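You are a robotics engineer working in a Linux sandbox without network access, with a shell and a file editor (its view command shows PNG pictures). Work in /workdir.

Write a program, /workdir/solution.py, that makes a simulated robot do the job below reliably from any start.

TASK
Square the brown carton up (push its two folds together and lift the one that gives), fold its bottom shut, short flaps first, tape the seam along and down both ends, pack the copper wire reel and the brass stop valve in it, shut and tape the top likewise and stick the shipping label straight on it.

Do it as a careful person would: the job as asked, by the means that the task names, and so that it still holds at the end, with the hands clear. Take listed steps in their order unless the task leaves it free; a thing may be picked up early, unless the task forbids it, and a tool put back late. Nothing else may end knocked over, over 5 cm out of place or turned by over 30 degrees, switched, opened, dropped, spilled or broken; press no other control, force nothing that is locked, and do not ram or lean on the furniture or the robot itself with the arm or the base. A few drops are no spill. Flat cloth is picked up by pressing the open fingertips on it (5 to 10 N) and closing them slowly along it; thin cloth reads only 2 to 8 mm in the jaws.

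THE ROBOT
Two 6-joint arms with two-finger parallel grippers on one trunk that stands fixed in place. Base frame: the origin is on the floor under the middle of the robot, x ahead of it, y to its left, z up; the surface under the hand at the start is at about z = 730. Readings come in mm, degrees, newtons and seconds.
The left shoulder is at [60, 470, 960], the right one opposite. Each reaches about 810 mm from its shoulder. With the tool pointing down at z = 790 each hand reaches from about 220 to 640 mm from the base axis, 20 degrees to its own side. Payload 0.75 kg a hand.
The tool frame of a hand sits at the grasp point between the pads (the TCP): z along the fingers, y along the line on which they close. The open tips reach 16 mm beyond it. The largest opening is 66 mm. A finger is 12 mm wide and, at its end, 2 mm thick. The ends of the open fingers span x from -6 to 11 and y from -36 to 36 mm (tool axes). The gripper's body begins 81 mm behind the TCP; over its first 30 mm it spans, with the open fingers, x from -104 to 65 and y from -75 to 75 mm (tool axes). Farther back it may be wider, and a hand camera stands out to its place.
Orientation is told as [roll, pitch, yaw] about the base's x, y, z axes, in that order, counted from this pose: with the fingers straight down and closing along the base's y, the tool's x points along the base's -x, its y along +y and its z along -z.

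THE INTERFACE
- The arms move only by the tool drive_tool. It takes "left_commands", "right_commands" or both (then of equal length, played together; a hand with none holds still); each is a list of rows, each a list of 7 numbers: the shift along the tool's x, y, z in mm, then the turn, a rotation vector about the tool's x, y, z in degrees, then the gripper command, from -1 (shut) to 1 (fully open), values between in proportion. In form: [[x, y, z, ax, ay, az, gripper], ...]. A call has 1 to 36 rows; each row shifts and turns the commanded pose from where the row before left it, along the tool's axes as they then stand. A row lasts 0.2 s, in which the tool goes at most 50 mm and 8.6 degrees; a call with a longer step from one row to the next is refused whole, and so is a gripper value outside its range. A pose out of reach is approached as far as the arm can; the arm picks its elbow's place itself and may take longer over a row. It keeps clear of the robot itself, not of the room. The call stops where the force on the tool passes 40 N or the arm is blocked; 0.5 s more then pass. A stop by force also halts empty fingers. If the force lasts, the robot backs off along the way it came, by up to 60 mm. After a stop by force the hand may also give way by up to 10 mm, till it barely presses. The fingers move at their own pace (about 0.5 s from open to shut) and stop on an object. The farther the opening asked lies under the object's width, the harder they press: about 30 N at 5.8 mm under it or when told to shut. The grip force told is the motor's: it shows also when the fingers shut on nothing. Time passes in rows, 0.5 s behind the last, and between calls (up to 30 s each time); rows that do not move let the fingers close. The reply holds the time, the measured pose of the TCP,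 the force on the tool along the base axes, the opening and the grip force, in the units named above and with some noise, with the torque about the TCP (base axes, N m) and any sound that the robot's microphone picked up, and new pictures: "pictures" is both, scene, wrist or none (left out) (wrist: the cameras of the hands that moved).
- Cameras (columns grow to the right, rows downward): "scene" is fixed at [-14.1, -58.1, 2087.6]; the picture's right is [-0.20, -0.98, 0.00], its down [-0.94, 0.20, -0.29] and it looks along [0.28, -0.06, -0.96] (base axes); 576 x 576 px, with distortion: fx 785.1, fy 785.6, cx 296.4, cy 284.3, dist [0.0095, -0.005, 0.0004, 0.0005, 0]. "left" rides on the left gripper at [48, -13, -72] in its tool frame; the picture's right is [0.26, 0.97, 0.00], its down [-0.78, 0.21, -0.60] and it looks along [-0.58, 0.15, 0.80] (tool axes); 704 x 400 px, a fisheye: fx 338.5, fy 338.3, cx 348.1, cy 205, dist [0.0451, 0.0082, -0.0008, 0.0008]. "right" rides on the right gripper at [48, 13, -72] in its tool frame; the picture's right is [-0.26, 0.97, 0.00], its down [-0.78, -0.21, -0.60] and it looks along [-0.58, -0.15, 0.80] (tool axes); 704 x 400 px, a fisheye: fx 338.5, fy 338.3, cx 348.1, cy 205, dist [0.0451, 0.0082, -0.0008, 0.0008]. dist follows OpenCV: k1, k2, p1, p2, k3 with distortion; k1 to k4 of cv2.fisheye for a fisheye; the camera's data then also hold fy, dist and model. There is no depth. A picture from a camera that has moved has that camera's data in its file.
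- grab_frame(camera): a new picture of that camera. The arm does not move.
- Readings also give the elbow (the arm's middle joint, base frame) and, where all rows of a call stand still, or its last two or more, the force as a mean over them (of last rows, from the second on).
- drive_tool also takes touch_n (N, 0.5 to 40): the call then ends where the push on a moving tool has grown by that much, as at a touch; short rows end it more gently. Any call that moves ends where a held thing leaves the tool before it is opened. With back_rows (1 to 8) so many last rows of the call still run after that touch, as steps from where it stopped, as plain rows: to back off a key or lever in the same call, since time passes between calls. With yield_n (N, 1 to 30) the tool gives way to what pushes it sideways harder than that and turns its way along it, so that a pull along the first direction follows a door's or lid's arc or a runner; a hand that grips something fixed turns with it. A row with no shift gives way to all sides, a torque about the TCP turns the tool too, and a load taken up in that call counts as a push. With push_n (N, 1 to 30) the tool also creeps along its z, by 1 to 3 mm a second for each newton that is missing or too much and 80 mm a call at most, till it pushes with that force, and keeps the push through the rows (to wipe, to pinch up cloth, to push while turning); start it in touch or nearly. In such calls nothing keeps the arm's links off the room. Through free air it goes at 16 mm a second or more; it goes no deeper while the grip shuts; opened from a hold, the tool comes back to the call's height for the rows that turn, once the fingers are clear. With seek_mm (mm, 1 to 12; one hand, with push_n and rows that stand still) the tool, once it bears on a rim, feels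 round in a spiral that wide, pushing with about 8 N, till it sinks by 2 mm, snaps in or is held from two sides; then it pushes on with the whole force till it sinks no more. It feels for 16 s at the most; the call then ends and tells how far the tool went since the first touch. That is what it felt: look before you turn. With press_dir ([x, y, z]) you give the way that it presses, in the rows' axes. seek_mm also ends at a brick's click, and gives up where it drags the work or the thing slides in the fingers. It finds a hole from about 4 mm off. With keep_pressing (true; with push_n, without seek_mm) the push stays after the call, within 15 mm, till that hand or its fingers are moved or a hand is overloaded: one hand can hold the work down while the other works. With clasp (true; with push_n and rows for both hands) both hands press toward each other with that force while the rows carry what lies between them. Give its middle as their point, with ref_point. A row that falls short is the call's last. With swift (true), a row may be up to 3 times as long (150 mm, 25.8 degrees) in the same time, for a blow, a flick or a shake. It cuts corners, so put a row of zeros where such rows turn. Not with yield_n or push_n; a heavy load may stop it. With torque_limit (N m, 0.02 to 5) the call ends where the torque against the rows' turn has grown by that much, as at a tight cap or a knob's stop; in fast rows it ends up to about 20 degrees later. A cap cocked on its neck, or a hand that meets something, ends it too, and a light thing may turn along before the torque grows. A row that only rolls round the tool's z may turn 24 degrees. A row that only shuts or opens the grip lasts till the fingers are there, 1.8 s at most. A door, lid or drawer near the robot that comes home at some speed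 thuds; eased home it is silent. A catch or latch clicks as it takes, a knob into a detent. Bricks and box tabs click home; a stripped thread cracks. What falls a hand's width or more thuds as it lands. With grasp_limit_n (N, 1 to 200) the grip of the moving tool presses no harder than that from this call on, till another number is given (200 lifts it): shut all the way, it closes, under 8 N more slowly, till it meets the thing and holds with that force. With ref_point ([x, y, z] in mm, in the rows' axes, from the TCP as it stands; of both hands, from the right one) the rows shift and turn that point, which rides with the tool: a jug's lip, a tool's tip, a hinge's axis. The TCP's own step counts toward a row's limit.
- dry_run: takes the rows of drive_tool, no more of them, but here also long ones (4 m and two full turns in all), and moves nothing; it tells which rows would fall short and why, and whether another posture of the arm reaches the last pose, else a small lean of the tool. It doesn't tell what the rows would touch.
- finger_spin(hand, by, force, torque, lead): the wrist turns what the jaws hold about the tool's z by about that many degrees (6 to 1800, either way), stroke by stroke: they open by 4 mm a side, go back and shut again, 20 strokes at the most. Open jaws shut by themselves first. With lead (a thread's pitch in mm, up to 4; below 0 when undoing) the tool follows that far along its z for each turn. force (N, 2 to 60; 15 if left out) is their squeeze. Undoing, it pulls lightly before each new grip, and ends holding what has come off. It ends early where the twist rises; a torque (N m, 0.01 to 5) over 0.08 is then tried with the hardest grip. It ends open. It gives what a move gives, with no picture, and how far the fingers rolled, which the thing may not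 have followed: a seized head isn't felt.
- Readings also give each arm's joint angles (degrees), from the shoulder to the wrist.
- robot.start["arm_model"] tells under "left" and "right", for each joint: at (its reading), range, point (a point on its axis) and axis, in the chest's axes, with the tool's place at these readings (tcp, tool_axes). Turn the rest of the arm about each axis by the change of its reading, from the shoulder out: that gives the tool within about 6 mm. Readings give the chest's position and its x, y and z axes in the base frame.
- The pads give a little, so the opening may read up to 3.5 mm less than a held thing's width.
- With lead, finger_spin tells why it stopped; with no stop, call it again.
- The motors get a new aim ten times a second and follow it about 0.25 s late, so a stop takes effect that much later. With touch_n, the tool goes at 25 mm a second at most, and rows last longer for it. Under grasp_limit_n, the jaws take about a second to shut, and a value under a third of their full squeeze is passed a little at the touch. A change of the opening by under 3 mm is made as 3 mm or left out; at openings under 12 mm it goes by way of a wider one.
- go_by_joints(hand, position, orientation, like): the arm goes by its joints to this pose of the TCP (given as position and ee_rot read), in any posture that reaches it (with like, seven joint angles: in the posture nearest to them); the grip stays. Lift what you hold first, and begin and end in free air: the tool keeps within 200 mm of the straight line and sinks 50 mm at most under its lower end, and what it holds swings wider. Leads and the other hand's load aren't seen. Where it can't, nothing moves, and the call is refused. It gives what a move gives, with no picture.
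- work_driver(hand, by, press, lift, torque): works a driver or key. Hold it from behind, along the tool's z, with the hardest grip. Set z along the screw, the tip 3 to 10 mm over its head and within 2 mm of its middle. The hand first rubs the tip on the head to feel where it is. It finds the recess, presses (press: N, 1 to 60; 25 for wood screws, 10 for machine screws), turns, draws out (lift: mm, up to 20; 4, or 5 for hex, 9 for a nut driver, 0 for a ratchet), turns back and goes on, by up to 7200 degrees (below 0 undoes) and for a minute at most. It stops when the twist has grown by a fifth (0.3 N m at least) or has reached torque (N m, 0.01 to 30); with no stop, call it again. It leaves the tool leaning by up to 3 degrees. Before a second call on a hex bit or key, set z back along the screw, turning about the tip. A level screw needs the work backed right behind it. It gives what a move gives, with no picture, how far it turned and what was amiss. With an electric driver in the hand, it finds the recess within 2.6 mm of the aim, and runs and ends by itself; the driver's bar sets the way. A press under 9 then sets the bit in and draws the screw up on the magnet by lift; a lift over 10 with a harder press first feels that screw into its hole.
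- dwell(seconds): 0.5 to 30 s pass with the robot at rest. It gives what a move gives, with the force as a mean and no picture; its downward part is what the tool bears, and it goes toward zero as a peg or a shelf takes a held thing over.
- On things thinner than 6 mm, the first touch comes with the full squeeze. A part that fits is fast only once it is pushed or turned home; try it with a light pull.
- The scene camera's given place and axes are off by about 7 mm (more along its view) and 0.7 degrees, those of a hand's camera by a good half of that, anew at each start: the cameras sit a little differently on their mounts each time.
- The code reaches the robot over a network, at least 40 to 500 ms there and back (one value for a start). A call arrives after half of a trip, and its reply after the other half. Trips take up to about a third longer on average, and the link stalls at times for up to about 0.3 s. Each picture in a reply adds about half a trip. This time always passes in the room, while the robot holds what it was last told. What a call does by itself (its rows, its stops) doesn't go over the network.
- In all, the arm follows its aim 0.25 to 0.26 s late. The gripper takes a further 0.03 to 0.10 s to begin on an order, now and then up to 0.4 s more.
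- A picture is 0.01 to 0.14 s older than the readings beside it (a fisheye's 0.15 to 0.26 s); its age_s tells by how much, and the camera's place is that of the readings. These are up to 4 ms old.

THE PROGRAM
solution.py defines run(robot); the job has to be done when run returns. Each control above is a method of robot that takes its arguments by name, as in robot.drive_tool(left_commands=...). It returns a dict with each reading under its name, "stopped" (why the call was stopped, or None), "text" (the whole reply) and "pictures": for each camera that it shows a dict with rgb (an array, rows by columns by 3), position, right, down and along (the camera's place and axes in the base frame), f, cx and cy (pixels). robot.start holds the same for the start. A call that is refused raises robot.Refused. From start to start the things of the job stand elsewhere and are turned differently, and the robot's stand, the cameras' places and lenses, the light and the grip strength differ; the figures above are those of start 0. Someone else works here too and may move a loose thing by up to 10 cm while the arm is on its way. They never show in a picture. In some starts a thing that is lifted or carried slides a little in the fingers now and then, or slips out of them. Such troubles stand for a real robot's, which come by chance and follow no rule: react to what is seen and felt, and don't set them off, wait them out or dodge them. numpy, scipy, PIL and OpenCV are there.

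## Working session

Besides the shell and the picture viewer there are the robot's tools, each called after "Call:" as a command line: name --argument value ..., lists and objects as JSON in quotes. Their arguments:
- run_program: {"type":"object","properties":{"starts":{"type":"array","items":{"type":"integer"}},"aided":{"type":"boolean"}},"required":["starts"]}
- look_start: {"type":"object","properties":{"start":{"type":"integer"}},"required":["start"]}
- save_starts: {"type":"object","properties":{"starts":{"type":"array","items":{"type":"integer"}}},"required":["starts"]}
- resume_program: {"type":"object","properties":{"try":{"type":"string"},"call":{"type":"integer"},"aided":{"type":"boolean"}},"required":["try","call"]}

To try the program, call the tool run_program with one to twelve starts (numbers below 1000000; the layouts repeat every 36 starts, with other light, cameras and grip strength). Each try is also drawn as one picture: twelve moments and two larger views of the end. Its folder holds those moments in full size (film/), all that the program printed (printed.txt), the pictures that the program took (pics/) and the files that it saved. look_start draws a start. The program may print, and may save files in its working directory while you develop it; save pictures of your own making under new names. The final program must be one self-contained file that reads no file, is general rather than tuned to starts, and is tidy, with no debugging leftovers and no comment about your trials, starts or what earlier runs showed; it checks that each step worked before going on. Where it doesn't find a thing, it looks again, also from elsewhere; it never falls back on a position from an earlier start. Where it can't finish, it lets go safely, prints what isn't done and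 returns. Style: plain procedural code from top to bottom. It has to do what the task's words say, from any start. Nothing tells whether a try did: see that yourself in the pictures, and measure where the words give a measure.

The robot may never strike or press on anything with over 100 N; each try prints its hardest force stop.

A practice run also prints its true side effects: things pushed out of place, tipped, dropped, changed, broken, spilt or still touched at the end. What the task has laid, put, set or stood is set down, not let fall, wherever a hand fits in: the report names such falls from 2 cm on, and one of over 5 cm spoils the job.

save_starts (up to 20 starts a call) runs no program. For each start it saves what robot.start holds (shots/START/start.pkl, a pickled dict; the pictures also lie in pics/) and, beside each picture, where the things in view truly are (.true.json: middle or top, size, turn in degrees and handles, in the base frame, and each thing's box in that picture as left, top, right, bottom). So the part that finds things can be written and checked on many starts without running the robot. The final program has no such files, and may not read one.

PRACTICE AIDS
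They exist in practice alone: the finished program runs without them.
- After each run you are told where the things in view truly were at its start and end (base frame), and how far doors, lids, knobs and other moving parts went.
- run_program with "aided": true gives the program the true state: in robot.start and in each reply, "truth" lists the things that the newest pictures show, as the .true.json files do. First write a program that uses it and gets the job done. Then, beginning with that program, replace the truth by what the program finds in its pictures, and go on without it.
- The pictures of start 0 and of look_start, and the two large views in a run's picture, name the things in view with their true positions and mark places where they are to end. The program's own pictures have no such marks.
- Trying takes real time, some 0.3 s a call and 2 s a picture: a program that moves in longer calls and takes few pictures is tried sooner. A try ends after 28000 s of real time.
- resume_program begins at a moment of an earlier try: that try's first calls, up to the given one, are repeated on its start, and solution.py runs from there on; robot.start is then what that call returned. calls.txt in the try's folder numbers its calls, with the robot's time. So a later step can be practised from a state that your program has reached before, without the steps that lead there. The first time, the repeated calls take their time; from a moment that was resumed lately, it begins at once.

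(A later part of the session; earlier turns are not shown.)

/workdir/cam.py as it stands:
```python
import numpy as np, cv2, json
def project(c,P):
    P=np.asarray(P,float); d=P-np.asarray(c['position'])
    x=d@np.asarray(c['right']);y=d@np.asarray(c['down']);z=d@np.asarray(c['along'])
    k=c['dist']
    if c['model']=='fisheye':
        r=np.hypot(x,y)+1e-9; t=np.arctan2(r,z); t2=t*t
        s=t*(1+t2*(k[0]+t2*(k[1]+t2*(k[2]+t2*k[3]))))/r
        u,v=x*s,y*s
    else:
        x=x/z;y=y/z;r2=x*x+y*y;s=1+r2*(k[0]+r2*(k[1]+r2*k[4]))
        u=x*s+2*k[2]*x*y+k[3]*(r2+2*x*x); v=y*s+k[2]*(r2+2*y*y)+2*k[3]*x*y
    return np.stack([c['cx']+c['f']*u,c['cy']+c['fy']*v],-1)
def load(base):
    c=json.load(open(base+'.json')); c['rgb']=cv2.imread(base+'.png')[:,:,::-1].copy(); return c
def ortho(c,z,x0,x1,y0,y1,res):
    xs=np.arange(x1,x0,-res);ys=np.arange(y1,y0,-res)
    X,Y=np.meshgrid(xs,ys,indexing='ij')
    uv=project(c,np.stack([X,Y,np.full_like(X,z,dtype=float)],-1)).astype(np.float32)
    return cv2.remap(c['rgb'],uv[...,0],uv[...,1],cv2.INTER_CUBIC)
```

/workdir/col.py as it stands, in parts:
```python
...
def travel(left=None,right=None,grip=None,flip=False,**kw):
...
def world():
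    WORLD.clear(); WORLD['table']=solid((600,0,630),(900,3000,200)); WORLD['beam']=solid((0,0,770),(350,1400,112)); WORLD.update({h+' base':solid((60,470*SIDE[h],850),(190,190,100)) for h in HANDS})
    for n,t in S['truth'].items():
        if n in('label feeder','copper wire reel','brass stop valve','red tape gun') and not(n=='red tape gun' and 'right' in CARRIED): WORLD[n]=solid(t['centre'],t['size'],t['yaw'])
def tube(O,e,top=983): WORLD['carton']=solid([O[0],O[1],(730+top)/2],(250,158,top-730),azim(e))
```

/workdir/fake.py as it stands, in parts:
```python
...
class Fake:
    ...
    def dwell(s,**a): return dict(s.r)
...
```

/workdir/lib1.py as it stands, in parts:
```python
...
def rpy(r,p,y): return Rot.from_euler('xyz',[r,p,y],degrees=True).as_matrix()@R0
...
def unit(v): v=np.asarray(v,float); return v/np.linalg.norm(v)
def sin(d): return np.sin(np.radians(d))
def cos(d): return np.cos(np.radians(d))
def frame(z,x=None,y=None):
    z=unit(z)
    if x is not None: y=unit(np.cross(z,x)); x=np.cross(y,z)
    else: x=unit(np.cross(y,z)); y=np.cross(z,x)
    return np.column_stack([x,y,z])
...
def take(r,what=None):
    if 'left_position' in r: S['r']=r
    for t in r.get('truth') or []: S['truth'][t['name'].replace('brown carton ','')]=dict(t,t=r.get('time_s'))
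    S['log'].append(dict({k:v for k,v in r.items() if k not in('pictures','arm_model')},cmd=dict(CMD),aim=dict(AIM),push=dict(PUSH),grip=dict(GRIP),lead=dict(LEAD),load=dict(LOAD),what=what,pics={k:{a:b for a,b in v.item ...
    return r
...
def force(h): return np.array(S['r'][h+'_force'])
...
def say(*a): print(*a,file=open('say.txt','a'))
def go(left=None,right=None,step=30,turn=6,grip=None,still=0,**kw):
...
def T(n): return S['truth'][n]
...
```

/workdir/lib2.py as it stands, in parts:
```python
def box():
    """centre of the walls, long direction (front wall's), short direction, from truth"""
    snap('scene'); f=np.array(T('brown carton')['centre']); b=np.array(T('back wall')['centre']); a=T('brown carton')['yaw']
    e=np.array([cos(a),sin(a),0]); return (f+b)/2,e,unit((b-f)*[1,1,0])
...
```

```bash
cd /workdir && cat kin.py lib1.py lib2.py col.py mk.sh last.sh fake.py
```

```text
SIDE={'left':1,'right':-1}
def shoulder(h): return np.array([60.,470.*SIDE[h],960.])
LO=np.array([-175,-104,2,-175,-105,-175.]);HI=np.array([175,70,178,175,126,175.])
def chain(h,q,ext=None):
    """joint points, axes, tcp, R for six joint angles (deg)"""
    s=-SIDE[h]; p=shoulder(h); R=np.eye(3); pts=[];axs=[]
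    for k,(off,ax) in enumerate([((0,0,0),(0,0,s)),((0,0,0),(0,1,0)),((60,0,300),(0,1,0)),((0,0,200),(0,0,s)),((0,0,100),(0,1,0)),((0,0,0),(0,0,s))]):
        p=p+R@np.array(off,float); a=np.array(ax,float); pts.append(p); axs.append(R@a); R=R@rot(a,q[k])
    return np.array(pts),np.array(axs),p+R@np.array([0,0,200.]),R
def fk(h,q):
    _,_,p,R=chain(h,q); return p,R
def jac(h,q):
    pts,axs,p,R=chain(h,q); return np.vstack([np.cross(axs,p-pts).T/1000,axs.T])
def ik(h,p,R,near=None,flip=None):
    s=-SIDE[h]; w=p-200*R[:,2]-shoulder(h); az=np.arctan2(w[1],w[0]); r=np.hypot(w[0],w[1]); d=np.linalg.norm(w); L1=np.hypot(60,300); L2=300
    if d>L1+L2-0.5 or d<60: return None
    a=np.arccos((L1*L1+d*d-L2*L2)/(2*L1*d)); b=np.arccos((L1*L1+L2*L2-d*d)/(2*L1*L2)); off=np.arctan2(60,300)
    q2=np.arctan2(r,w[2])-a-off; q3=np.pi-b+off
    M=(rot((0,0,1),np.degrees(az))@rot((0,1,0),np.degrees(q2+q3))).T@R
    q5=np.arccos(np.clip(M[2,2],-1,1)); q4=np.arctan2(M[1,2],M[0,2]); q6=np.arctan2(M[2,1],-M[2,0])
    A=np.degrees([s*az,q2,q3,s*q4,q5,s*q6]); B=A.copy(); B[3]=(A[3]+360)%360-180; B[4]=-A[4]; B[5]=(A[5]+360)%360-180
    if flip is not None: return B if flip else A
    if near is None: return A
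    return min((A,B),key=lambda q:np.abs(q-near).sum())
def joints(r,h): return np.array(r[h+'_joint angles'])[[0,1,3,4,5,6]]
import numpy as np, pickle
from scipy.spatial.transform import Rotation as Rot
np.set_printoptions(precision=0,suppress=True,linewidth=160)
R0=np.diag([-1.,1,-1]); HANDS=('left','right'); X,Y,Z=np.eye(3); TABLE=730.
def rpy(r,p,y): return Rot.from_euler('xyz',[r,p,y],degrees=True).as_matrix()@R0
def eul(R): return Rot.from_matrix(R@R0).as_euler('xyz',degrees=True)
def rot(axis,deg):
    a=np.asarray(axis,float);a=a/np.linalg.norm(a);t=np.radians(deg);K=np.array([[0,-a[2],a[1]],[a[2],0,-a[0]],[-a[1],a[0],0]])
    return np.eye(3)+np.sin(t)*K+(1-np.cos(t))*K@K
def unit(v): v=np.asarray(v,float); return v/np.linalg.norm(v)
def sin(d): return np.sin(np.radians(d))
def cos(d): return np.cos(np.radians(d))
def frame(z,x=None,y=None):
    z=unit(z)
    if x is not None: y=unit(np.cross(z,x)); x=np.cross(y,z)
    else: x=unit(np.cross(y,z)); y=np.cross(z,x)
    return np.column_stack([x,y,z])
S={'log':[],'truth':{}}; CMD={}; GRIP={}; AIM={}; LEAD={}
OFF={'left':np.array([-0.22,-0.23,-0.02,1.09,0.2,1.45]),'right':np.array([-0.5,-0.35,0.19,0.85,0.54,-2.23])}
STIFF=np.array([1.2,4.6,4.,.6,2.,.2]); PUSH={h:np.zeros(3) for h in HANDS}; LOAD={}
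BAND=np.array([.35,.6,.4,.4,.25,.4])
def take(r,what=None):
    if 'left_position' in r: S['r']=r
    for t in r.get('truth') or []: S['truth'][t['name'].replace('brown carton ','')]=dict(t,t=r.get('time_s'))
    S['log'].append(dict({k:v for k,v in r.items() if k not in('pictures','arm_model')},cmd=dict(CMD),aim=dict(AIM),push=dict(PUSH),grip=dict(GRIP),lead=dict(LEAD),load=dict(LOAD),what=what,pics={k:{a:b for a,b in v.items() if a!='rgb'} for k,v in (r.get('pictures') or {}).items()}))
    return r
def save(): pickle.dump(S['log'],open('log.pkl','wb'))
def readpose(h): return np.array(S['r'][h+'_position']), rpy(*S['r'][h+'_ee_rot'])
def qnow(h):
    q=joints(S['r'],h); p=ik(h,*readpose(h),q)
    return (p if p is not None and np.abs(p-q).max()<.5 else q)+OFF[h]
def pose(h): return fk(h,qnow(h))
def aim(h): return fk(h,AIM[h])
def force(h): return np.array(S['r'][h+'_force'])
def sync(h): CMD[h]=readpose(h); AIM[h]=qnow(h); LEAD[h]=np.zeros(6); PUSH[h]=np.zeros(3)
def begin(robot):
    S['robot']=robot; take(robot.start)
    for h in HANDS: sync(h); GRIP[h]=float(np.clip(robot.start[h+'_gripper_width']/33-1,-1,1)) if robot.start[h+'_gripper_force']<3 else -1.
    if robot.start['time_s']>0:
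        import glob
        for f in sorted(glob.glob('/workdir/runs/*/log.pkl'))[::-1]:
            for r in pickle.load(open(f,'rb'))[1:][::-1]:
                if r.get('time_s') and 0<=robot.start['time_s']-r['time_s']<8 and all(np.abs(np.array(r[h+'_position'])-robot.start[h+'_position']).max()<1.5 for h in HANDS) and r.get('aim'):
                    CMD.update(r['cmd']);AIM.update(r['aim']);PUSH.update(r.get('push',{}));GRIP.update(r.get('grip',{}));LEAD.update(r.get('lead',{}));LOAD.update(r.get('load',{}));say('resumed from',f)
                    if 'out of reach' in r['text'] and 'push' not in r:
                        for h in HANDS: anchor(h)
                    return
        say('NO MATCH')
def anchor(h):
    sync(h); p,R=CMD[h]
    if h=='right' and p[0]<320 and p[2]<900: p=p+[8,8,8]
    take(S['robot'].go_by_joints(hand=h,position=list(map(float,p)),orientation=list(map(float,eul(R))),like=list(S['r'][h+'_joint angles']))); CMD[h]=(p,R); AIM[h]=qnow(h)
def line(a,b,n):
    rv=Rot.from_matrix(a[1].T@b[1]).as_rotvec()
    return [(a[0]+(b[0]-a[0])*k/n, a[1]@Rot.from_rotvec(rv*k/n).as_matrix()) for k in range(1,n+1)]
def nrows(a,b,step,turn):
    return int(max(1,np.ceil(np.linalg.norm(b[0]-a[0])/step),np.ceil(np.degrees(Rot.from_matrix(a[1].T@b[1]).magnitude())/turn)))
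def play(Q,tag='',lead=True,F=None,**kw):
    """Q: hand -> list of true joint vectors, one per row"""
    pics=kw.pop('pictures',None); N=len(next(iter(Q.values())))
    for k in range(0,N,36):
        args=dict(kw)
        for h in Q:
            rows=[]
            for j,q in enumerate(Q[h][k:k+36]):
                if F: PUSH[h]=F[h][k+j]
                w=np.r_[PUSH[h],0,0,0]
                if h in LOAD: w=w+np.r_[LOAD[h][0]*Z,np.cross(fk(h,q)[1]@LOAD[h][1]/1000,LOAD[h][0]*Z)]
                if lead: LEAD[h]=np.clip(LEAD[h]+2*(q-AIM[h]),-BAND,BAND)
                AIM[h]=q; a=CMD[h]; b=fk(h,q+LEAD[h]-OFF[h]+jac(h,q).T@w/STIFF)
                d=a[1].T@(b[0]-a[0]); w=Rot.from_matrix(a[1].T@b[1]).as_rotvec(degrees=True)
                d*=min(1,49.5/max(np.linalg.norm(d),1e-9)); w*=min(1,8.5/max(np.linalg.norm(w),1e-9))
                CMD[h]=(a[0]+a[1]@d,a[1]@Rot.from_rotvec(w,degrees=True).as_matrix())
                rows.append([*map(float,d),*map(float,w),float(GRIP[h])])
            args[h+'_commands']=rows
        if pics and k+36>=N: args['pictures']=pics
        r=take(S['robot'].drive_tool(**args),(tag,kw))
        if 'out of reach' in r['text']: say('  !!',[l for l in r['text'].splitlines() if 'out of reach' in l][0][:200]); raise RuntimeError('reach')
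        if r['stopped']:
            for h in Q: sync(h)
            S['log'][-1].update(cmd=dict(CMD),aim=dict(AIM))
            break
    S['calls']=S.get('calls',0)
    say(f"#{len(S['log'])-1} {r['time_s']} {tag}",*[f"|{h[0]} {fk(h,Q[h][-1])[0]} e{pose(h)[0]-fk(h,Q[h][-1])[0]} F{force(h)} w{r[h+'_gripper_width']:.0f}" for h in Q],(r["stopped"] or "")[:70],state())
    return r
def say(*a): print(*a,file=open('say.txt','a'))
def go(left=None,right=None,step=30,turn=6,grip=None,still=0,**kw):
    ways={h:([w] if isinstance(w,tuple) else w) for h,w in(('left',left),('right',right)) if w is not None}
    m=max([len(w) for w in ways.values()] or [1])
    for h,g in (grip or {}).items(): GRIP[h]=g; ways.setdefault(h,[aim(h)]*m)
    P={h:[aim(h)] for h in ways}; F={h:[PUSH[h]] for h in ways}
    for i in range(m):
        n=max(nrows(P[h][-1],(np.array(ways[h][i][0],float),ways[h][i][1]),step,turn) for h in ways)
        f={h:np.array(ways[h][i][2] if len(ways[h][i])>2 else np.zeros(3),float) for h in ways}
        n=max(n,*[int(np.ceil(np.linalg.norm(f[h]-F[h][-1])/3)) for h in ways])
        for h in ways: P[h]+=line(P[h][-1],(np.array(ways[h][i][0],float),ways[h][i][1]),n); F[h]+=list(np.linspace(F[h][-1],f[h],n+1)[1:])
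    Q={}
    for h in ways:
        q=AIM[h];Q[h]=[]
        for p in P[h][1:]+[P[h][-1]]*still:
            q2=ik(h,*p,q)
            if q2 is None or (q2<LO).any() or (q2>HI).any() or np.abs(q2-q).max()>60: raise RuntimeError(f'unreachable {h} {p[0]} {eul(p[1])} {q2} from {q}')
            q=q2;Q[h].append(q)
    return play(Q,F={h:F[h][1:]+F[h][-1:]*still for h in F},**kw)
def goj(left=None,right=None,grip=None,flip=False,**kw):
    G={h:(ik(h,np.array(w[0],float),w[1],flip=flip) if isinstance(w,tuple) else np.array(w,float)) for h,w in(('left',left),('right',right)) if w is not None}
    for h,g in (grip or {}).items(): GRIP[h]=g
    n=2
    while True:
        Q={h:[AIM[h]+(G[h]-AIM[h])*k/n for k in range(n+1)] for h in G};P={h:[fk(h,q) for q in Q[h]] for h in G}
        if all(nrows(a,b,42,7.5)==1 for h in G for a,b in zip(P[h],P[h][1:])): break
        n+=1+n//8
    return play({h:Q[h][1:] for h in Q},**kw)
def snap(*cams):
    for c in cams or ('scene',): r=take(S['robot'].grab_frame(camera=c))
    return r
def T(n): return S['truth'][n]
def state():
    out=[]
    for t in S['log'][-1].get('truth') or []:
        n=t['name'].replace('brown carton ','')
        if 'now' in t:
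            if 'flap' in n and abs(t['now'])>=1 or n=='right wall' or (n=='left wall'): out.append(f"{''.join(w[0] for w in n.split()[:2])}={t['now']:.0f}")
        elif n in S.get('watch',['brown carton']): out.append(f"{n[-4:]}{np.array(t.get('centre',t.get('top')))}y{t['yaw']:.0f}t{t.get('tilt')}")
    return ' '.join(sorted(out))
def tip(p,R): return (p-16*R[:,2],R)
def shift(h,d): p,R=aim(h); return (p+np.array(d,float),R)
def run(robot):
    begin(robot)
    try: main(robot)
    except RuntimeError as e: say('ERROR',e); snap('scene')
    finally: save()
def box():
    """centre of the walls, long direction (front wall's), short direction, from truth"""
    snap('scene'); f=np.array(T('brown carton')['centre']); b=np.array(T('back wall')['centre']); a=T('brown carton')['yaw']
    e=np.array([cos(a),sin(a),0]); return (f+b)/2,e,unit((b-f)*[1,1,0])
def stick(p,az,el,roll=0):
    """tip at p, pointing toward azimuth az, el below the level; roll 0 = D405 up"""
    z=np.array([cos(el)*cos(az),cos(el)*sin(az),-sin(el)]); x=-np.array([sin(el)*cos(az),sin(el)*sin(az),cos(el)])
    R=frame(z,x=x)@rot(Z,roll); return (np.array(p,float)-R@[2,0,16],R)
def azim(v): return np.degrees(np.arctan2(v[1],v[0]))
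def dirn(a): return np.array([cos(a),sin(a),0])
def block(x0,x1,y0,y1,z0,z1,pitch=22):
    g=[np.linspace(a,b,int(np.ceil((b-a)/pitch))+1) for a,b in((x0,x1),(y0,y1),(z0,z1))]
    P=np.stack(np.meshgrid(*g),-1).reshape(-1,3)
    return P[((P==[x0,y0,z0])|(P==[x1,y1,z1])).any(1)]
BODY={h:np.vstack([block(-25,25,-76,76,-99,-73),block(44,65,13*-SIDE[h]-14,13*-SIDE[h]+14,-94,-72),block(-113,-60,-27,27,-138,-93),block(-60,-25,-20,20,-133,-85),block(-34,34,-34,34,-160,-100,34)]) for h in HANDS}
FINGER=np.array([[x,y,z] for z,x0,x1,t in((16,-3,8,2),(4,-7,12,6),(-10,-13,16,11),(-24,-18,21,16),(-38,-23,26,22),(-52,-28,30,27),(-66,-22,22,27)) for x in(x0,(x0+x1)/2,x1) for y in(0,t)],float)
WORLD={}; CARRIED={}
def outline(h,q,g=None,fingers=True):
    """points of hand and arm, and their radii"""
    pts,_,p,R=chain(h,q); f=FINGER+[0,16.5+16.5*(GRIP[h] if g is None else g),0]
    P=np.vstack([BODY[h]]+[f,f*[1,-1,1]]*fingers+([CARRIED[h]] if h in CARRIED else []))@R.T+p
    A=np.vstack([np.linspace(pts[1],pts[2],7)[1:],np.linspace(pts[2],pts[4],9),[p-170*R[:,2]]])
    return np.vstack([P,A]),np.r_[np.zeros(len(P)),np.full(len(A),40.)]
def solid(centre,size,yaw=0,R=None): return (np.array(centre,float),rot(Z,yaw) if R is None else R,np.array(size,float)/2)
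def gaps(P,r,boxes):
    out={}
    for n,(c,R,half) in boxes.items():
        d=np.abs((P-c)@R)-half; out[n]=(np.linalg.norm(np.maximum(d,0),axis=1)+np.minimum(d.max(1),0)-r).min()
    return out
def other(h): return HANDS[h=='left']
def arm_boxes(h,q):
    pts,_,p,R=chain(h,q); out={'fingers':solid(p+R@[0,0,-28],(56,90,90),R=R),'rail':solid(p+R@[20,0,-86],(90,152,28),R=R),'camera':solid(p+R@[-45,0,-115],(140,60,55),R=R),'wrist':solid(p+R@[0,0,-165],(76,76,130),R=R)}
    for n,a,b in(('forearm',pts[2],pts[4]),('upper arm',pts[1],pts[2])): out[n]=solid((a+b)/2,(70,70,np.linalg.norm(b-a)+60),R=frame(b-a,x=np.cross(b-a,Z)+1e-6))
    return out
def clearance(h,q,boxes=None,**kw): return min(gaps(*outline(h,q,**kw),WORLD if boxes is None else boxes).values())
def within(q): return q is not None and (q>LO).all() and (q<HI).all()
def joint_line(h,a,b,step=42,turn=7.5):
    n=1
    while True:
        Q=list(np.linspace(a,b,n+1)); P=[fk(h,q) for q in Q]
        if all(nrows(u,v,step,turn)==1 for u,v in zip(P,P[1:])): return Q[1:]
        n+=1+n//8
def route(h,a,b,boxes,margin=30):
    """joint rows from a to b that keep clear of the boxes"""
    ends=[(outline(h,q)[0],clearance(h,q,boxes)) for q in(a,b)]
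    def free(u,v):
        for q in np.linspace(u,v,int(np.abs(v-u).max()/4)+2):
            P,r=outline(h,q)
            if min(gaps(P,r,boxes).values())<min(margin,*[c-3+.15*np.linalg.norm(P-E,axis=1).max() for E,c in ends]): return False
        return True
    def around(q):
        p,R=fk(h,q); s=unit((shoulder(h)-p)*[1,1,0])
        C=[ik(h,p+d*k,R,q) for k in(50,100,160,230) for d in(Z,-R[:,2],unit(Z+s),s)]
        return [q]+[c for c in C if within(c) and np.abs(c-q).max()<70 and free(q,c)][:8]
    ways=[[a,b]]
    if not free(a,b):
        A,B=around(a),around(b); cost=lambda w:sum(np.abs((v-u)*[2,2,2,1,1,.5]).max() for u,v in zip(w,w[1:]))
        ways=[[a,u,v,b] for u in A for v in B]
        mids=[np.r_[q1,q2,q3,(a[3:]+b[3:])/2] for q1 in((a[0]+b[0])/2,(a[0]+b[0])/2-25) for q2,q3 in((-10,80),(-35,100))]
        ways=sorted(ways,key=cost)+sorted(([a,u,m,v,b] for u in A[:5] for v in B[:5] for m in mids),key=cost)
        ways=(w for w in ways if all(free(u,v) for u,v in zip(w[1:-2],w[2:-1])))
    for w in ways: return [q for u,v in zip(w,w[1:]) if np.abs(u-v).max()>1e-6 for q in joint_line(h,u,v)] or [b]
    raise RuntimeError(f'no free way for the {h} hand')
def travel(left=None,right=None,grip=None,flip=False,**kw):
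    G={h:(ik(h,np.array(w[0],float),w[1],flip=flip) if isinstance(w,tuple) else np.array(w,float)) for h,w in(('left',left),('right',right)) if w is not None}
    for h in G:
        if not within(G[h]): raise RuntimeError(f'out of reach for the {h} hand {G[h]}')
        g=gaps(*outline(h,G[h]),WORLD); n=min(g,key=g.get)
        if g[n]<8: say('  tight',h,n,round(g[n]))
    GRIP.update(grip or {})
    if len(G)==2:
        Q={h:route(h,AIM[h],G[h],WORLD) for h in G}; n=max(map(len,Q.values())); Q={h:Q[h]+Q[h][-1:]*(n-len(Q[h])) for h in Q}
        d=[clearance('left',a,arm_boxes('right',b)) for a,b in zip(Q['left'],Q['right'])]
        if min(d)>min(40,d[0]-3,d[-1]-3): return play(Q,F={h:[np.zeros(3)]*n for h in Q},**kw)
    for h in sorted(G,key=lambda h:-clearance(h,G[h],arm_boxes(other(h),AIM[other(h)]))):
        Q=route(h,AIM[h],G[h],{**WORLD,**arm_boxes(other(h),AIM[other(h)])}); r=play({h:Q},F={h:[np.zeros(3)]*len(Q)},**kw)
    return r
def world():
    WORLD.clear(); WORLD['table']=solid((600,0,630),(900,3000,200)); WORLD['beam']=solid((0,0,770),(350,1400,112)); WORLD.update({h+' base':solid((60,470*SIDE[h],850),(190,190,100)) for h in HANDS})
    for n,t in S['truth'].items():
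        if n in('label feeder','copper wire reel','brass stop valve','red tape gun') and not(n=='red tape gun' and 'right' in CARRIED): WORLD[n]=solid(t['centre'],t['size'],t['yaw'])
def tube(O,e,top=983): WORLD['carton']=solid([O[0],O[1],(730+top)/2],(250,158,top-730),azim(e))
cat lib1.py kin.py "$@" > solution.py
R=$(ls -d runs/* | tail -1); echo $R; cat $R/say.txt | cut -c1-${1:-230}
"""python3 fake.py START | RUN CALLINDEX : plays solution.py on an ideal robot, to catch errors"""
import sys,os,pickle,json,numpy as np
ns={};exec(open('/workdir/solution.py').read(),ns)
from scipy.spatial.transform import Rotation as Rot
if len(sys.argv)==2:
    st=pickle.load(open(f'/workdir/shots/{sys.argv[1]}/start.pkl','rb'));from truths import truth
    t=truth(int(sys.argv[1]));st['truth']=list(t.values()) if isinstance(t,dict) else t
else:
    L=pickle.load(open(f'/workdir/runs/{sys.argv[1]}/log.pkl','rb'));k=int(sys.argv[2]);st=dict(L[k]);tr={}
    for r in L[:k+1 if k>=0 else None]:
        for t in r.get('truth') or []: tr[t['name']]=t
    j=k
    while 'left_position' not in L[j]: j-=1
    st=dict(L[j]);st['truth']=list(tr.values());st['pictures']={}
class Fake:
    start=st
    def __init__(s):
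        s.r=dict(st);s.p={h:(st['cmd'][h] if st.get('cmd') else (np.array(st[h+'_position']),ns['rpy'](*st[h+'_ee_rot']))) for h in('left','right')}
    def drive_tool(s,**a):
        for h in s.p:
            for row in a.get(h+'_commands',[]):
                p,R=s.p[h];s.p[h]=(p+R@row[:3],R@Rot.from_rotvec(row[3:6],degrees=True).as_matrix())
                q=ns['ik'](h,*s.p[h],ns['joints'](s.r,h))
                if q is not None: s.r[h+'_joint angles']=[q[0],q[1],0,*q[2:]]
                s.r[h+'_position']=list(s.p[h][0]);s.r[h+'_ee_rot']=list(ns['eul'](s.p[h][1]));s.r[h+'_gripper_width']=33+33*row[6]
        s.r['time_s']=round(s.r['time_s']+.5+.2*len(a.get('left_commands') or a.get('right_commands')),1);s.r['stopped']=None;s.r['text']=''
        return dict(s.r)
    def grab_frame(s,**a): return dict(s.r)
    def go_by_joints(s,hand,position,orientation,like=None): s.p[hand]=(np.array(position),ns['rpy'](*orientation));return dict(s.r)
    def dwell(s,**a): return dict(s.r)
os.makedirs('/tmp/fake',exist_ok=True);os.chdir('/tmp/fake');open('say.txt','w')
ns['run'](Fake());L=open('say.txt').read().splitlines();print('FAKE',len(L),'lines; last:',*[l[:200] for l in L[-2:]],sep='\n')
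```

```bash
cd /workdir && cat e17.py; echo ------; cat e19.py; echo -----; cat e20.py; echo; ls runs; cat runs/033_start1/say.txt | cut -c1-250; cat runs/029_start1/calls.txt | cut -c1-150
```

```text
def main(robot):
    GRIP['left']=GRIP['right']=.2
    def hands(M,e,n,gap,bl,br):
        RL=frame(cos(bl)*e-sin(bl)*n,x=-sin(bl)*e-cos(bl)*n);RR=frame(-cos(br)*e-sin(br)*n,x=sin(br)*e-cos(br)*n)
        return (M-e*gap/2-RL@[-3,0,16],RL),(M+e*gap/2-RR@[-3,0,16],RR)
    diag=lambda th:np.sqrt(220**2+150**2+2*220*150*cos(th))
    def report():
        pl,Rl=pose('left');pr,Rr=pose('right');a=pl+Rl@[-3,0,16];b=pr+Rr@[-3,0,16];O=(np.array(T('brown carton')['centre'])+T('back wall')['centre'])/2
        say(f'      gap {np.linalg.norm(a-b):.1f} diag {diag(T("left wall")["now"]):.1f} th {T("left wall")["now"]} box-mid {O-(a+b)/2}')
    def path(rows,**kw):
        W=[]
        for th,od,x,y,h,roll,yaw,bl,br in rows:
            e=dirn(yaw); n=rot(-e,roll)@Z
            W.append(hands(np.array([x,y,738.+h]),e,n,diag(th)-2*od,bl,br))
        go([w[0] for w in W],[w[1] for w in W],pictures='scene',**kw);report()
    path([(100,8,400,-55,180,0,-90,20,20),(135,8,390,-55,200,0,-90,15,15)],step=10,turn=4)
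    path([(135,22,390,-55,235,0,-90,15,15)],step=8,turn=4)
    path([(135,22,390,-55,235,45,-90,10,10)],step=12,turn=5)
    path([(135,22,390,-55,235,90,-90,5,5)],step=12,turn=5)
    take(robot.dwell(seconds=8));snap('scene');report()
    path([(135,22,400,-70,170,90,-127,-20,5)],step=12,turn=5)
    path([(135,22,400,-70,121,90,-127,-20,5)],step=6,turn=5)
    for th in (130,110,90,70):
        path([(th,0,400,-70,119,90,-127,-20,5)],step=8)
    path([(50,0,400,-70,119,90,-127,-20,5)],step=10)
    O,e,s=box(); say(O,azim(e),azim(s))
------
def main(robot):
    O,e,s=box(); world(); tube(O,e)
    if e[0]<0: e=-e
    l=np.cross(Z,e); a=azim(e); H=O*[1,1,0]+907*Z
    def longs(th,r,off,f=0):
        out=[]
        for sg in(1,-1):
            d=cos(th)*Z-sin(th)*sg*l; n=sin(th)*Z+cos(th)*sg*l
            out.append((*stick(H+sg*75.5*l+r*d+(2+off)*n,a-90*sg,30),-f*n))
        return out
    travel(*[w[:2] for w in longs(0,55,40)],grip={'left':1,'right':1})
    go(*longs(0,55,10),step=8,pictures='both')
    for f in(0,1,2,3):
        go(*longs(0,55,0,f),step=3,pictures='scene',still=1)
    for th in(10,20,30,45,60,75,90):
        go(*longs(th,55,0,3),step=4,pictures='both' if th in(30,90) else 'scene');say('     ',T('back wall')['centre'])
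    go(*longs(90,55,0,6),still=2,pictures='scene')
    for th in(80,65,50,35):
        go(*longs(th,55,0),step=8,pictures='scene')
    snap('scene');say(state())
-----
import re
def main(robot):
    h='right'
    def rows(P):
        out=[];a=CMD[h]
        for b in P: out.append([*map(float,a[1].T@(b[0]-a[0])),*map(float,Rot.from_matrix(a[1].T@b[1]).as_rotvec(degrees=True)),-1]);a=b
        return out
    for y in(0,-120,-240):
        for x in(-40,20,80,120,150,180,210):
            Zs=list(range(1000,690,-10));P=[stick((x,y,z),90,75) for z in Zs]
            t=robot.dry_run(right_commands=rows(P))['text'];m=re.search(r'row (\d+)[^\n]*',t)
            say(x,y,(Zs[int(m.group(1))-1],m.group(0)[:80]) if m else t[:80])
    say(t)

003_start0
004_start1
005_start0
005_start1
006_start1
007_start1
008_start1
009_start1
010_start1
011_start1
012_start1
013_start1
014_start1
015_start1
016_start1
017_start1
018_start1
019_start1
020_start1
021_start1
022_start1
023_start1
024_start1
025_start1
026_start1
027_start1
028_start1
029_start1
030_start1
031_start1
032_start1
033_start1
resumed from /workdir/runs/029_start1/log.pkl
#4 60.3  |l [418.  63. 972.] e[ -3.   1. -16.] F[ 6. -4. -2.] w66 |r [ 400. -198.  972.] e[-5.  0. -9.] F[-4. -2.  1.] w66  lw=100 rton[401.   9. 856.]y176t90 rw=100
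#5 61.7  |l [416.  33. 972.] e[ -3.   1. -12.] F[-5.  5.  0.] w66 |r [ 402. -168.  972.] e[ -4.   1. -10.] F[-4. -3.  1.] w66  lw=100 rton[401.   9. 856.]y176t90 rw=100
#6 63.6  |l [415.  23. 972.] e[ -1.   2. -12.] F[-5.  6.  1.] w66 |r [ 403. -158.  972.] e[-1. -2. -9.] F[-4. -2.  0.] w66  lw=98 rton[401.  10. 856.]y176t90 rw=98
#7 64.9  |l [415.  23. 972.] e[ -0.   2. -13.] F[-4.  4.  0.] w66 |r [ 403. -158.  972.] e[ -1.  -1. -10.] F[-4. -4.  0.] w66  bb=2 lw=98 rton[401.  10. 856.]y176t90 rw=98
#8 66.0  |l [415.  23. 972.] e[ -1.   1. -13.] F[-1.  4.  2.] w66 |r [ 403. -158.  972.] e[-1.  0. -9.] F[-4. -4.  2.] w66  bb=3 fb=2 lw=98 rton[401.  10. 856.]y176t90 rw=98
#9 67.2  |l [415.  23. 972.] e[ -1.  -0. -12.] F[-4.  5.  2.] w66 |r [ 403. -158.  972.] e[-1.  1. -9.] F[-3. -4.  0.] w66  bb=4 fb=3 lw=98 rton[401.  10. 856.]y176t90 rw=98
#10 68.5  |l [415.  13. 971.] e[  1.   4. -14.] F[-4.  8.  1.] w66 |r [ 403. -148.  971.] e[-0. -2. -9.] F[-4. -6.  1.] w66  bb=8 fb=8 lw=106 rton[400.   9. 856.]y176t90 rw=106
      [431.0, -141.0, 856.0]
#11 69.9  |l [414.   4. 969.] e[ -4.   0. -14.] F[-5.  6.  1.] w66 |r [ 404. -139.  969.] e[ -4.   1. -11.] F[-4. -5.  1.] w66  bb=5 fb=5 lb=-1 lw=131 rb=-1 rton[381.  -6. 856.]y176t90 rw=131
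      [471.0, -129.0, 856.0]
#12 71.2  |l [413.  -5. 965.] e[  2.   6. -17.] F[-6. 10.  2.] w66 |r [ 405. -130.  965.] e[  0.  -4. -12.] F[-4. -7.  1.] w66  bb=6 fb=5 lb=-2 lw=135 rb=-2 rton[378.  -9. 856.]y176t90 rw=135
      [477.0, -126.0, 856.0]
#13 73.1  |l [413. -17. 957.] e[ 14.  17. -19.] F[-4. 16.  3.] w66 |r [ 405. -118.  957.] e[  8. -15. -15.] F[ -5. -16.   4.] w66  bb=10 fb=8 lb=-5 lw=135 rb=-4 rton[379.  -9. 856.]y176t90 rw=135
      [477.0, -125.0, 856.0]
#14 74.6  |l [412. -26. 946.] e[ 30.  31. -22.] F[-4. 21.  4.] w66 |r [ 406. -109.  946.] e[ 15. -24. -16.] F[ -7. -20.   5.] w66  bb=11 fb=7 ft=2 lb=-6 lw=135 rb=-3 rton[379.  -6. 856.]y176t90 rw=135
      [476.0, -123.0, 856.0]
#15 76.2  |l [411. -32. 933.] e[ 38.  37. -16.] F[-8. 28.  9.] w66 |r [ 407. -103.  933.] e[ 21. -33. -18.] F[ -8. -27.   7.] w66  bb=2 bt=1 fb=2 ft=1 lb=-1 lw=135 rb=-1 rton[384.  -5. 856.]y174t90 rw=135
      [478.0, -125.0, 856.0]
#16 77.7  |l [411. -34. 919.] e[46. 41. -3.] F[-5. 31. 19.] w66 |r [ 407. -101.  919.] e[ 26. -35.  -5.] F[ -8. -30.  20.] w66  bb=2 bt=1 fb=2 ft=2 lb=-1 lw=135 rb=-1 rton[391.  -3. 856.]y173t90 rw=135
      [483.0, -125.0, 856.0]
#17 79.2  |l [411. -34. 919.] e[47. 42. -3.] F[-3. 28. 20.] w66 |r [ 407. -101.  919.] e[ 26. -35.  -5.] F[ -8. -30.  23.] w66  bb=2 bt=1 fb=2 ft=2 lb=-1 lw=135 rb=-1 rton[391.  -3. 856.]y173t90 rw=135
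#18 80.5  |l [411. -33. 928.] e[ 46.  40. -13.] F[ 4. 16.  2.] w66 |r [ 407. -102.  928.] e[ 25. -34. -14.] F[ -0. -16.  -2.] w66  bb=2 bt=2 fb=2 ft=1 lb=-1 lw=135 rb=-1 rton[391.  -4. 856.]y173t90 rw=135
#19 81.7  |l [412. -28. 942.] e[ 39.  36. -27.] F[10.  6. -5.] w66 |r [ 406. -107.  942.] e[ 20. -26. -13.] F[  2. -11.  -3.] w66  bb=2 bt=2 fb=2 lb=-1 lw=135 rb=-1 rton[383.  -9. 855.]y174t82 rw=135
#20 82.8  |l [412. -20. 954.] e[ 27.  27. -29.] F[ 9.  3. -5.] w66 |r [ 406. -115.  954.] e[ 11. -18. -13.] F[ 4. -6. -2.] w66  bb=2 bt=2 fb=2 lb=-1 lw=135 rb=-1 rton[370. -11. 867.]y174t81 rw=135
#21 84.0  |l [413.  -9. 963.] e[ 13.  15. -25.] F[ 7. -2. -4.] w66 |r [ 405. -126.  963.] e[  4.  -9. -13.] F[ 5. -0. -2.] w66  bb=2 bt=2 fb=2 lb=-1 lw=135 rb=-1 rton[369. -11. 883.]y174t84 rw=135
bb=2 bt=1 fb=2 lb=-1 lw=135 rb=-1 rton[377. -12. 881.]y175t84 rw=135
1 3.9 s drive_tool
2 6.1 s drive_tool
3 7.8 s drive_tool
4 9.4 s drive_tool
5 11.1 s drive_tool
6 14.8 s drive_tool
7 17.7 s drive_tool
8 21.4 s drive_tool
9 24.5 s drive_tool
10 26.3 s drive_tool
11 29.0 s drive_tool
12 31.8 s drive_tool
13 40.5 s dwell
14 40.7 s grab_frame
15 43.0 s drive_tool
16 45.6 s drive_tool
17 47.1 s drive_tool
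18 48.9 s drive_tool
19 50.2 s drive_tool
20 51.6 s drive_tool
21 52.5 s drive_tool
22 52.8 s grab_frame
```

View /workdir/start0/pics/000_scene.png

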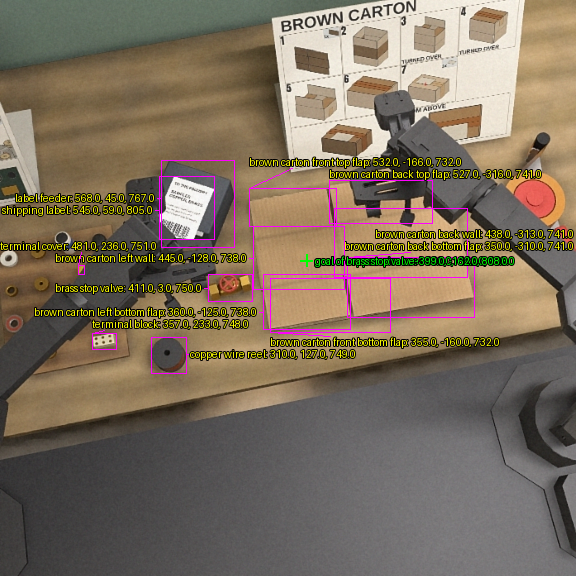

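```bash
cd /workdir && python3 -c "
import pickle
L=pickle.load(open('runs/029_start1/log.pkl','rb'))
for t in L[-1]['truth']:
    if 'carton' in t['name']: print({k:v for k,v in t.items() if k not in('box',)})
"; cat mont.py; cat dv.py
```

```text
{'name': 'brown carton', 'centre': [401.0, 9.0, 856.0], 'size': [220.0, 101.0, 4.0], 'yaw': 176.0, 'tilt': 90, 'foot_top_z': [806.0, 907.0]}
{'name': 'brown carton inside', 'top': [396.0, -68.0, 901.0], 'size': [208.0, 138.0], 'yaw': 176.0}
{'name': 'brown carton back wall', 'centre': [417.0, -144.0, 856.0], 'moves': 'turns', 'axis': [0.0, 0.0, 1.0], 'pivot': [308.0, -135.0, 856.0], 'now': 80.1, 'shut_open': [90.0, 0.0]}
{'name': 'brown carton right wall', 'centre': [298.0, -61.0, 856.0], 'moves': 'turns', 'axis': [0.0, 0.0, 1.0], 'pivot': [291.0, 14.0, 856.0], 'now': 99.9, 'shut_open': [90.0, 0.0]}
{'name': 'brown carton front bottom flap', 'centre': [401.0, 9.0, 945.0], 'handles': [[437.0, 6.0, 975.0]], 'moves': 'turns', 'axis': [1.0, -0.06, 0.0], 'pivot': [401.0, 9.0, 907.0], 'now': 0.2, 'shut_open': [90.0, 0.0]}
{'name': 'brown carton left wall', 'centre': [521.0, -75.0, 856.0], 'moves': 'turns', 'axis': [0.0, 0.0, 1.0], 'pivot': [527.0, -149.0, 856.0], 'now': 99.9, 'shut_open': [90.0, 0.0]}
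{'name': 'brown carton front top flap', 'centre': [401.0, 9.0, 768.0], 'handles': [[401.0, 9.0, 738.0]], 'moves': 'turns', 'axis': [-1.0, 0.06, 0.0], 'pivot': [401.0, 9.0, 806.0], 'now': -0.3, 'shut_open': [90.0, 0.0]}
{'name': 'brown carton back top flap', 'centre': [417.0, -144.0, 768.0], 'handles': [[417.0, -143.0, 738.0]], 'moves': 'turns', 'axis': [1.0, -0.06, 0.0], 'pivot': [417.0, -144.0, 806.0], 'now': 0.7, 'shut_open': [90.0, 0.0]}
{'name': 'brown carton back bottom flap', 'centre': [417.0, -144.0, 945.0], 'handles': [[382.0, -142.0, 975.0]], 'moves': 'turns', 'axis': [-1.0, 0.06, 0.0], 'pivot': [417.0, -144.0, 907.0], 'now': 0.0, 'shut_open': [90.0, 0.0]}
{'name': 'brown carton right top flap', 'centre': [298.0, -61.0, 772.0], 'handles': [[298.0, -61.0, 742.0]], 'moves': 'turns', 'axis': [0.11, -0.99, 0.0], 'pivot': [298.0, -61.0, 810.0], 'now': -0.0, 'shut_open': [90.0, 0.0]}
{'name': 'brown carton right bottom flap', 'centre': [298.0, -61.0, 941.0], 'handles': [[295.0, -37.0, 971.0]], 'moves': 'turns', 'axis': [-0.11, 0.99, 0.0], 'pivot': [298.0, -61.0, 903.0], 'now': -0.0, 'shut_open': [90.0, 0.0]}
{'name': 'brown carton left bottom flap', 'centre': [521.0, -75.0, 941.0], 'handles': [[523.0, -98.0, 971.0]], 'moves': 'turns', 'axis': [0.11, -0.99, 0.0], 'pivot': [521.0, -75.0, 903.0], 'now': -0.0, 'shut_open': [90.0, 0.0]}
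{'name': 'brown carton left top flap', 'centre': [521.0, -75.0, 772.0], 'handles': [[521.0, -75.0, 742.0]], 'moves': 'turns', 'axis': [-0.11, 0.99, 0.0], 'pivot': [521.0, -75.0, 810.0], 'now': 0.0, 'shut_open': [90.0, 0.0]}
import sys
from PIL import Image, ImageDraw
def mont(files,out,cols=2,scale=1,rot=False,crop=None):
    ims=[Image.open(f).convert('RGB') for f in files]
    if crop: ims=[i.crop(crop) for i in ims]
    ims=[i.rotate(180) if (rot and i.size[0]==704) else i for i in ims]
    ims=[i.resize((int(i.size[0]*scale),int(i.size[1]*scale)),Image.LANCZOS) for i in ims]
    w=max(i.size[0] for i in ims);h=max(i.size[1] for i in ims)
    W=Image.new('RGB',(w*cols,h*((len(ims)+cols-1)//cols)))
    for k,i in enumerate(ims):
        ImageDraw.Draw(i).text((3,3),files[k].split('/')[-1],fill=(0,255,255))
        W.paste(i,((k%cols)*w,(k//cols)*h))
    W.save(out)
if __name__=='__main__':
    import argparse
    a=argparse.ArgumentParser();a.add_argument('f',nargs='+');a.add_argument('-o',default='v/m.png');a.add_argument('-c',type=int,default=2);a.add_argument('-s',type=float,default=1);a.add_argument('-r',action='store_true');a.add_argument('-k',default=None)
    a=a.parse_args();mont(a.f,a.o,a.c,a.s,a.r,tuple(map(int,a.k.split(','))) if a.k else None)
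exec(open('lib1.py').read()); exec(open('kin.py').read())
import cv2,glob,json,sys
from cam import *
MOUNT={'left':np.array([2.78,-.14,-2.18,-.26,.28,.04]),'right':np.array([-2.32,.18,1.3,.2,0,-.04]),'scene':np.array([0.41,-5.74,2.11,-0.02,-0.01,-0.09])}
def lastrun(): return sorted(glob.glob('runs/*'))[-1]
def views(run):
    L=pickle.load(open(run+'/log.pkl','rb'));V=[]
    for f in sorted(glob.glob(run+'/pics/*.png')):
        c=load(f[:-4]);h=c['name']=f.split('_')[-1][:-4];c['file']=f
        for i,r in enumerate(L):
            if 'left_position' in r: last=r
            p=r['pics'].get(h)
            if p is not None and np.allclose(p['position'],c['position'],atol=.06) and p['age_s']==c['age_s']: c['r']=last;c['i']=i;c['truth']=r.get('truth')
        if 'r' not in c: continue
        S['r']=c['r'];c['poses']={k:pose(k) for k in HANDS}
        A=np.column_stack([c['right'],c['down'],c['along']]);m=MOUNT[h];D=Rot.from_rotvec(m[3:],degrees=True).as_matrix()
        if h=='scene': c['position']=c['position']+m[:3];A=D@A
        else:
            p,R=readpose(h);p2,R2=pose(h);c['position']=p2+R2@(R.T@(c['position']-p)+m[:3]);A=R2@D@R.T@A
        c['right'],c['down'],c['along']=A.T;V.append(c)
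    return V
def plane(c,o,a,b,ra,rb,res=.5,grid=20):
    A,B=np.meshgrid(np.arange(*ra,res),np.arange(*rb,res));uv=project(c,o+A[...,None]*a+B[...,None]*b).astype(np.float32)
    im=cv2.remap(c['rgb'],uv[...,0],uv[...,1],cv2.INTER_CUBIC).copy()
    if grid:
        for i in range(ra[0]//grid*grid,ra[1],grid):
            for j in range(rb[0]//grid*grid,rb[1],grid): cv2.circle(im,(int((i-ra[0])/res),int((j-rb[0])/res)),2 if i%100==0 and j%100==0 else 1,(255,0,0) if i==0 or j==0 else (0,255,255),-1)
    return im
def sheet(tiles,cols,out='v/m.png'):
    h=max(t.shape[0] for t in tiles);w=max(t.shape[1] for t in tiles);W=np.zeros((h*((len(tiles)+cols-1)//cols),w*cols,3),np.uint8)
    for k,t in enumerate(tiles): W[k//cols*h:k//cols*h+t.shape[0],k%cols*w:k%cols*w+t.shape[1]]=t
    cv2.imwrite(out,W[:,:,::-1])
```

```bash
cd /workdir
cat >> lib2.py <<'E'
def hinge(name):
    """hinge point and inward direction of a flap, from truth"""
    t=T(name); O=(np.array(T('brown carton')['centre'])+T('back wall')['centre'])/2
    u=unit(np.cross(t['axis'],Z)); p=np.array(t['pivot'],float)
    return p,(u if u@(O-p)>0 else -u)
E
cat > e21.py <<'E'
def main(robot):
    O,e,s=box(); world(); tube(O,e); h='right'
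    def hook(H,u,ph,r,el,off=0,F=(0,0)):
        d=cos(ph)*Z+sin(ph)*u; n=sin(ph)*Z-cos(ph)*u
        z=-cos(el)*u-sin(el)*Z; x=np.cross(Z,u); x=x if x[1]<0 else -x
        R=frame(z,x=x); a=el-20; fl=-cos(a)*u-sin(a)*Z
        if ph<90-a: p=H+76*d+2*n+(76-r)*fl+off*(cos(a)*Z-sin(a)*u)
        else: p=H+r*d+(2+off)*n
        p=p+2*(-sin(el)*u+cos(el)*Z)
        return (p-R@[2,0,16],R,-F[0]*Z+F[1]*u)
    def step(*a,**k):
        go(right=hook(H,u,*a,**k),step=5,turn=4,still=2,pictures='scene',tag=str(a))
    H,u=hinge('left bottom flap')
    travel(right=hook(H,u,0,58,50,35)[:2],left=(np.array([330,250,1000.]),rpy(0,0,0)),grip={'right':-1})
    step(0,58,50,8)
    step(0,58,50,0,(3,1))
    step(10,58,50,0,(4,2))
    step(20,58,50,0,(5,2))
    step(35,58,55,0,(6,2))
    step(50,58,65,0,(6,2))
    step(70,58,80,0,(7,1))
    step(90,58,90,0,(8,0))
    take(robot.dwell(seconds=2));say(force(h))
    for ph in (80,70,60,50,40): step(ph,58,90,0)
    for ph in (60,80,100,115,125): step(ph,55,90,0,(8,-2*(ph>100)))
    for ph in (110,90,80,70,60,50): step(ph,55,90,0)
E
sh mk.sh lib2.py col.py e21.py && python3 fake.py 029_start1 -1
```

```text
FAKE
16
lines; last:
#17 79.2 (60, 58, 90, 0) |r [474. -78. 950.] e[ 1. -2. -4.] F[2. 2. 2.] w0  lw=100 rton[401.   9. 856.]y176t90 rw=100
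ERROR unreachable right [480. -78. 958.] [ 0.  0. 96.] None from [ 43.  58.  16.  -0. 106. -53.]
```

```bash
cd /workdir && python3 - <<'E'
s=open('e21.py').read()
s=s.replace("step(70,58,80,","step(70,58,72,").replace("step(90,58,90,","step(90,58,75,").replace("step(ph,58,90,0)","step(ph,58,75,0)").replace("(60,80,100,115,125): step(ph,55,90,0,(8,-2*(ph>100)))","(60,80,100,115,125): step(ph,45,78,0,(10,-2*(ph>100)))").replace("step(ph,55,90,0)","step(ph,45,75,0)")
open('e21.py','w').write(s)
E
sh mk.sh lib2.py col.py e21.py && python3 fake.py 029_start1 -1
```

```text
FAKE
28
lines; last:
#29 97.6 (60, 45, 75, 0) |r [481. -77. 943.] e[ 2. -1. -4.] F[2. 2. 2.] w0  lw=100 rton[401.   9. 856.]y176t90 rw=100
#30 98.9 (50, 45, 75, 0) |r [486. -77. 949.] e[ 2. -1. -4.] F[2. 2. 2.] w0  lw=100 rton[401.   9. 856.]y176t90 rw=100
```

Call:
resume_program --try "runs/029_start1" --call 22 --aided true

```text
start 1: the program ran to its end; ended at 55 s after 4 calls; force stops 0; side effects: none; picture: runs/034_start1/film.png
truly, at the start (base frame, mm): brown carton middle [470.0, 20.0, 732.0], turned -90.0 degrees; copper wire reel middle [317.0, 237.0, 749.0], turned 128.0 degrees; brown carton inside top [425.0, 20.0, 808.0], turned -90.0 degrees; brass stop valve middle [433.0, 316.0, 750.0], turned -51.0 degrees; shipping label middle [565.0, 255.0, 805.0], turned -90.0 degrees; brown carton front bottom flap middle [381.0, 20.0, 732.0], turned to 0.0 degrees (shut 90.0, open 0.0); brown carton left bottom flap middle [385.0, 55.0, 738.0], turned to 0.0 degrees (shut 90.0, open 0.0); brown carton back bottom flap middle [381.0, -130.0, 741.0], turned to 0.0 degrees (shut 90.0, open 0.0); brown carton left wall middle [470.0, 55.0, 738.0], turned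 to 2.0 degrees (shut 90.0, open 0.0); brown carton back wall middle [470.0, -130.0, 741.0], turned to 178.0 degrees (shut 90.0, open 0.0); terminal block middle [407.0, 433.0, 748.0], turned -90.0 degrees; terminal cover middle [531.0, 436.0, 751.0], turned -90.0 degrees; brown carton left top flap middle [555.0, 55.0, 738.0], turned to 0.0 degrees (shut 90.0, open 0.0); brown carton front top flap middle [559.0, 20.0, 732.0], turned to 0.0 degrees (shut 90.0, open 0.0); shaft cap middle [469.0, 475.0, 746.0], turned -90.0 degrees; label feeder middle [591.0, 255.0, 767.0], turned -90.0 degrees
truly, at the end (base frame, mm): brown carton middle [401.0, 9.0, 856.0], turned 176.0 degrees; copper wire reel middle [317.0, 237.0, 749.0], turned 128.0 degrees; brown carton inside top [396.0, -68.0, 901.0], turned 176.0 degrees; brass stop valve middle [433.0, 316.0, 750.0], turned -51.0 degrees; shipping label middle [565.0, 255.0, 805.0], turned -90.0 degrees; brown carton back wall middle [417.0, -144.0, 856.0], turned to 80.1 degrees (shut 90.0, open 0.0); brown carton right wall middle [298.0, -61.0, 856.0], turned to 99.9 degrees (shut 90.0, open 0.0); brown carton front bottom flap middle [401.0, 9.0, 945.0], turned to 0.2 degrees (shut 90.0, open 0.0); brown carton front top flap middle [401.0, 9.0, 768.0], turned to -0.3 degrees (shut 90.0, open 0.0); brown carton left wall middle [521.0, -75.0, 856.0], turned to 99.9 degrees (shut 90.0, open 0.0); brown carton back top flap middle [417.0, -144.0, 768.0], turned to 0.7 degrees (shut 90.0, open 0.0); brown carton back bottom flap middle [417.0, -144.0, 945.0], turned to 0.0 degrees (shut 90.0, open 0.0); brown carton right top flap middle [298.0, -61.0, 772.0], turned to -0.0 degrees (shut 90.0, open 0.0); brown carton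 right bottom flap middle [298.0, -61.0, 941.0], turned to -0.0 degrees (shut 90.0, open 0.0); brown carton left bottom flap middle [521.0, -75.0, 941.0], turned to -0.0 degrees (shut 90.0, open 0.0); brown carton left top flap middle [521.0, -75.0, 772.0], turned to 0.0 degrees (shut 90.0, open 0.0)
truly, parts that move: brown carton front bottom flap turns from 90 (shut) to 0 (open) degrees: 0 at the start, 0 to 0.2 on the way, 0.2 at the end; brown carton left bottom flap turns from 90 (shut) to 0 (open) degrees: 0 at the start, 0 to 0 on the way, -0 at the end; brown carton back bottom flap turns from 90 (shut) to 0 (open) degrees: 0 at the start, 0 to 0 on the way, 0 at the end; brown carton left wall turns from 90 (shut) to 0 (open) degrees: 2 at the start, 2 to 99.9 on the way, 99.9 at the end; brown carton back wall turns from 90 (shut) to 0 (open) degrees: 178 at the start, 80.1 to 178 on the way, 80.1 at the end; brown carton left top flap turns from 90 (shut) to 0 (open) degrees: 0 at the start, 0 to 0 on the way, 0 at the end; brown carton front top flap turns from 90 (shut) to 0 (open) degrees: 0 at the start, -0.3 to 0 on the way, -0.3 at the end; brown carton right wall turns from 90 (shut) to 0 (open) degrees: 99.9 at the start, 99.9 to 99.9 on the way, 99.9 at the end
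```

```bash
cd /workdir && sh last.sh
```

```text
runs/034_start1
resumed from /workdir/runs/029_start1/log.pkl
  tight right carton 7
ERROR no free way for the right hand
```

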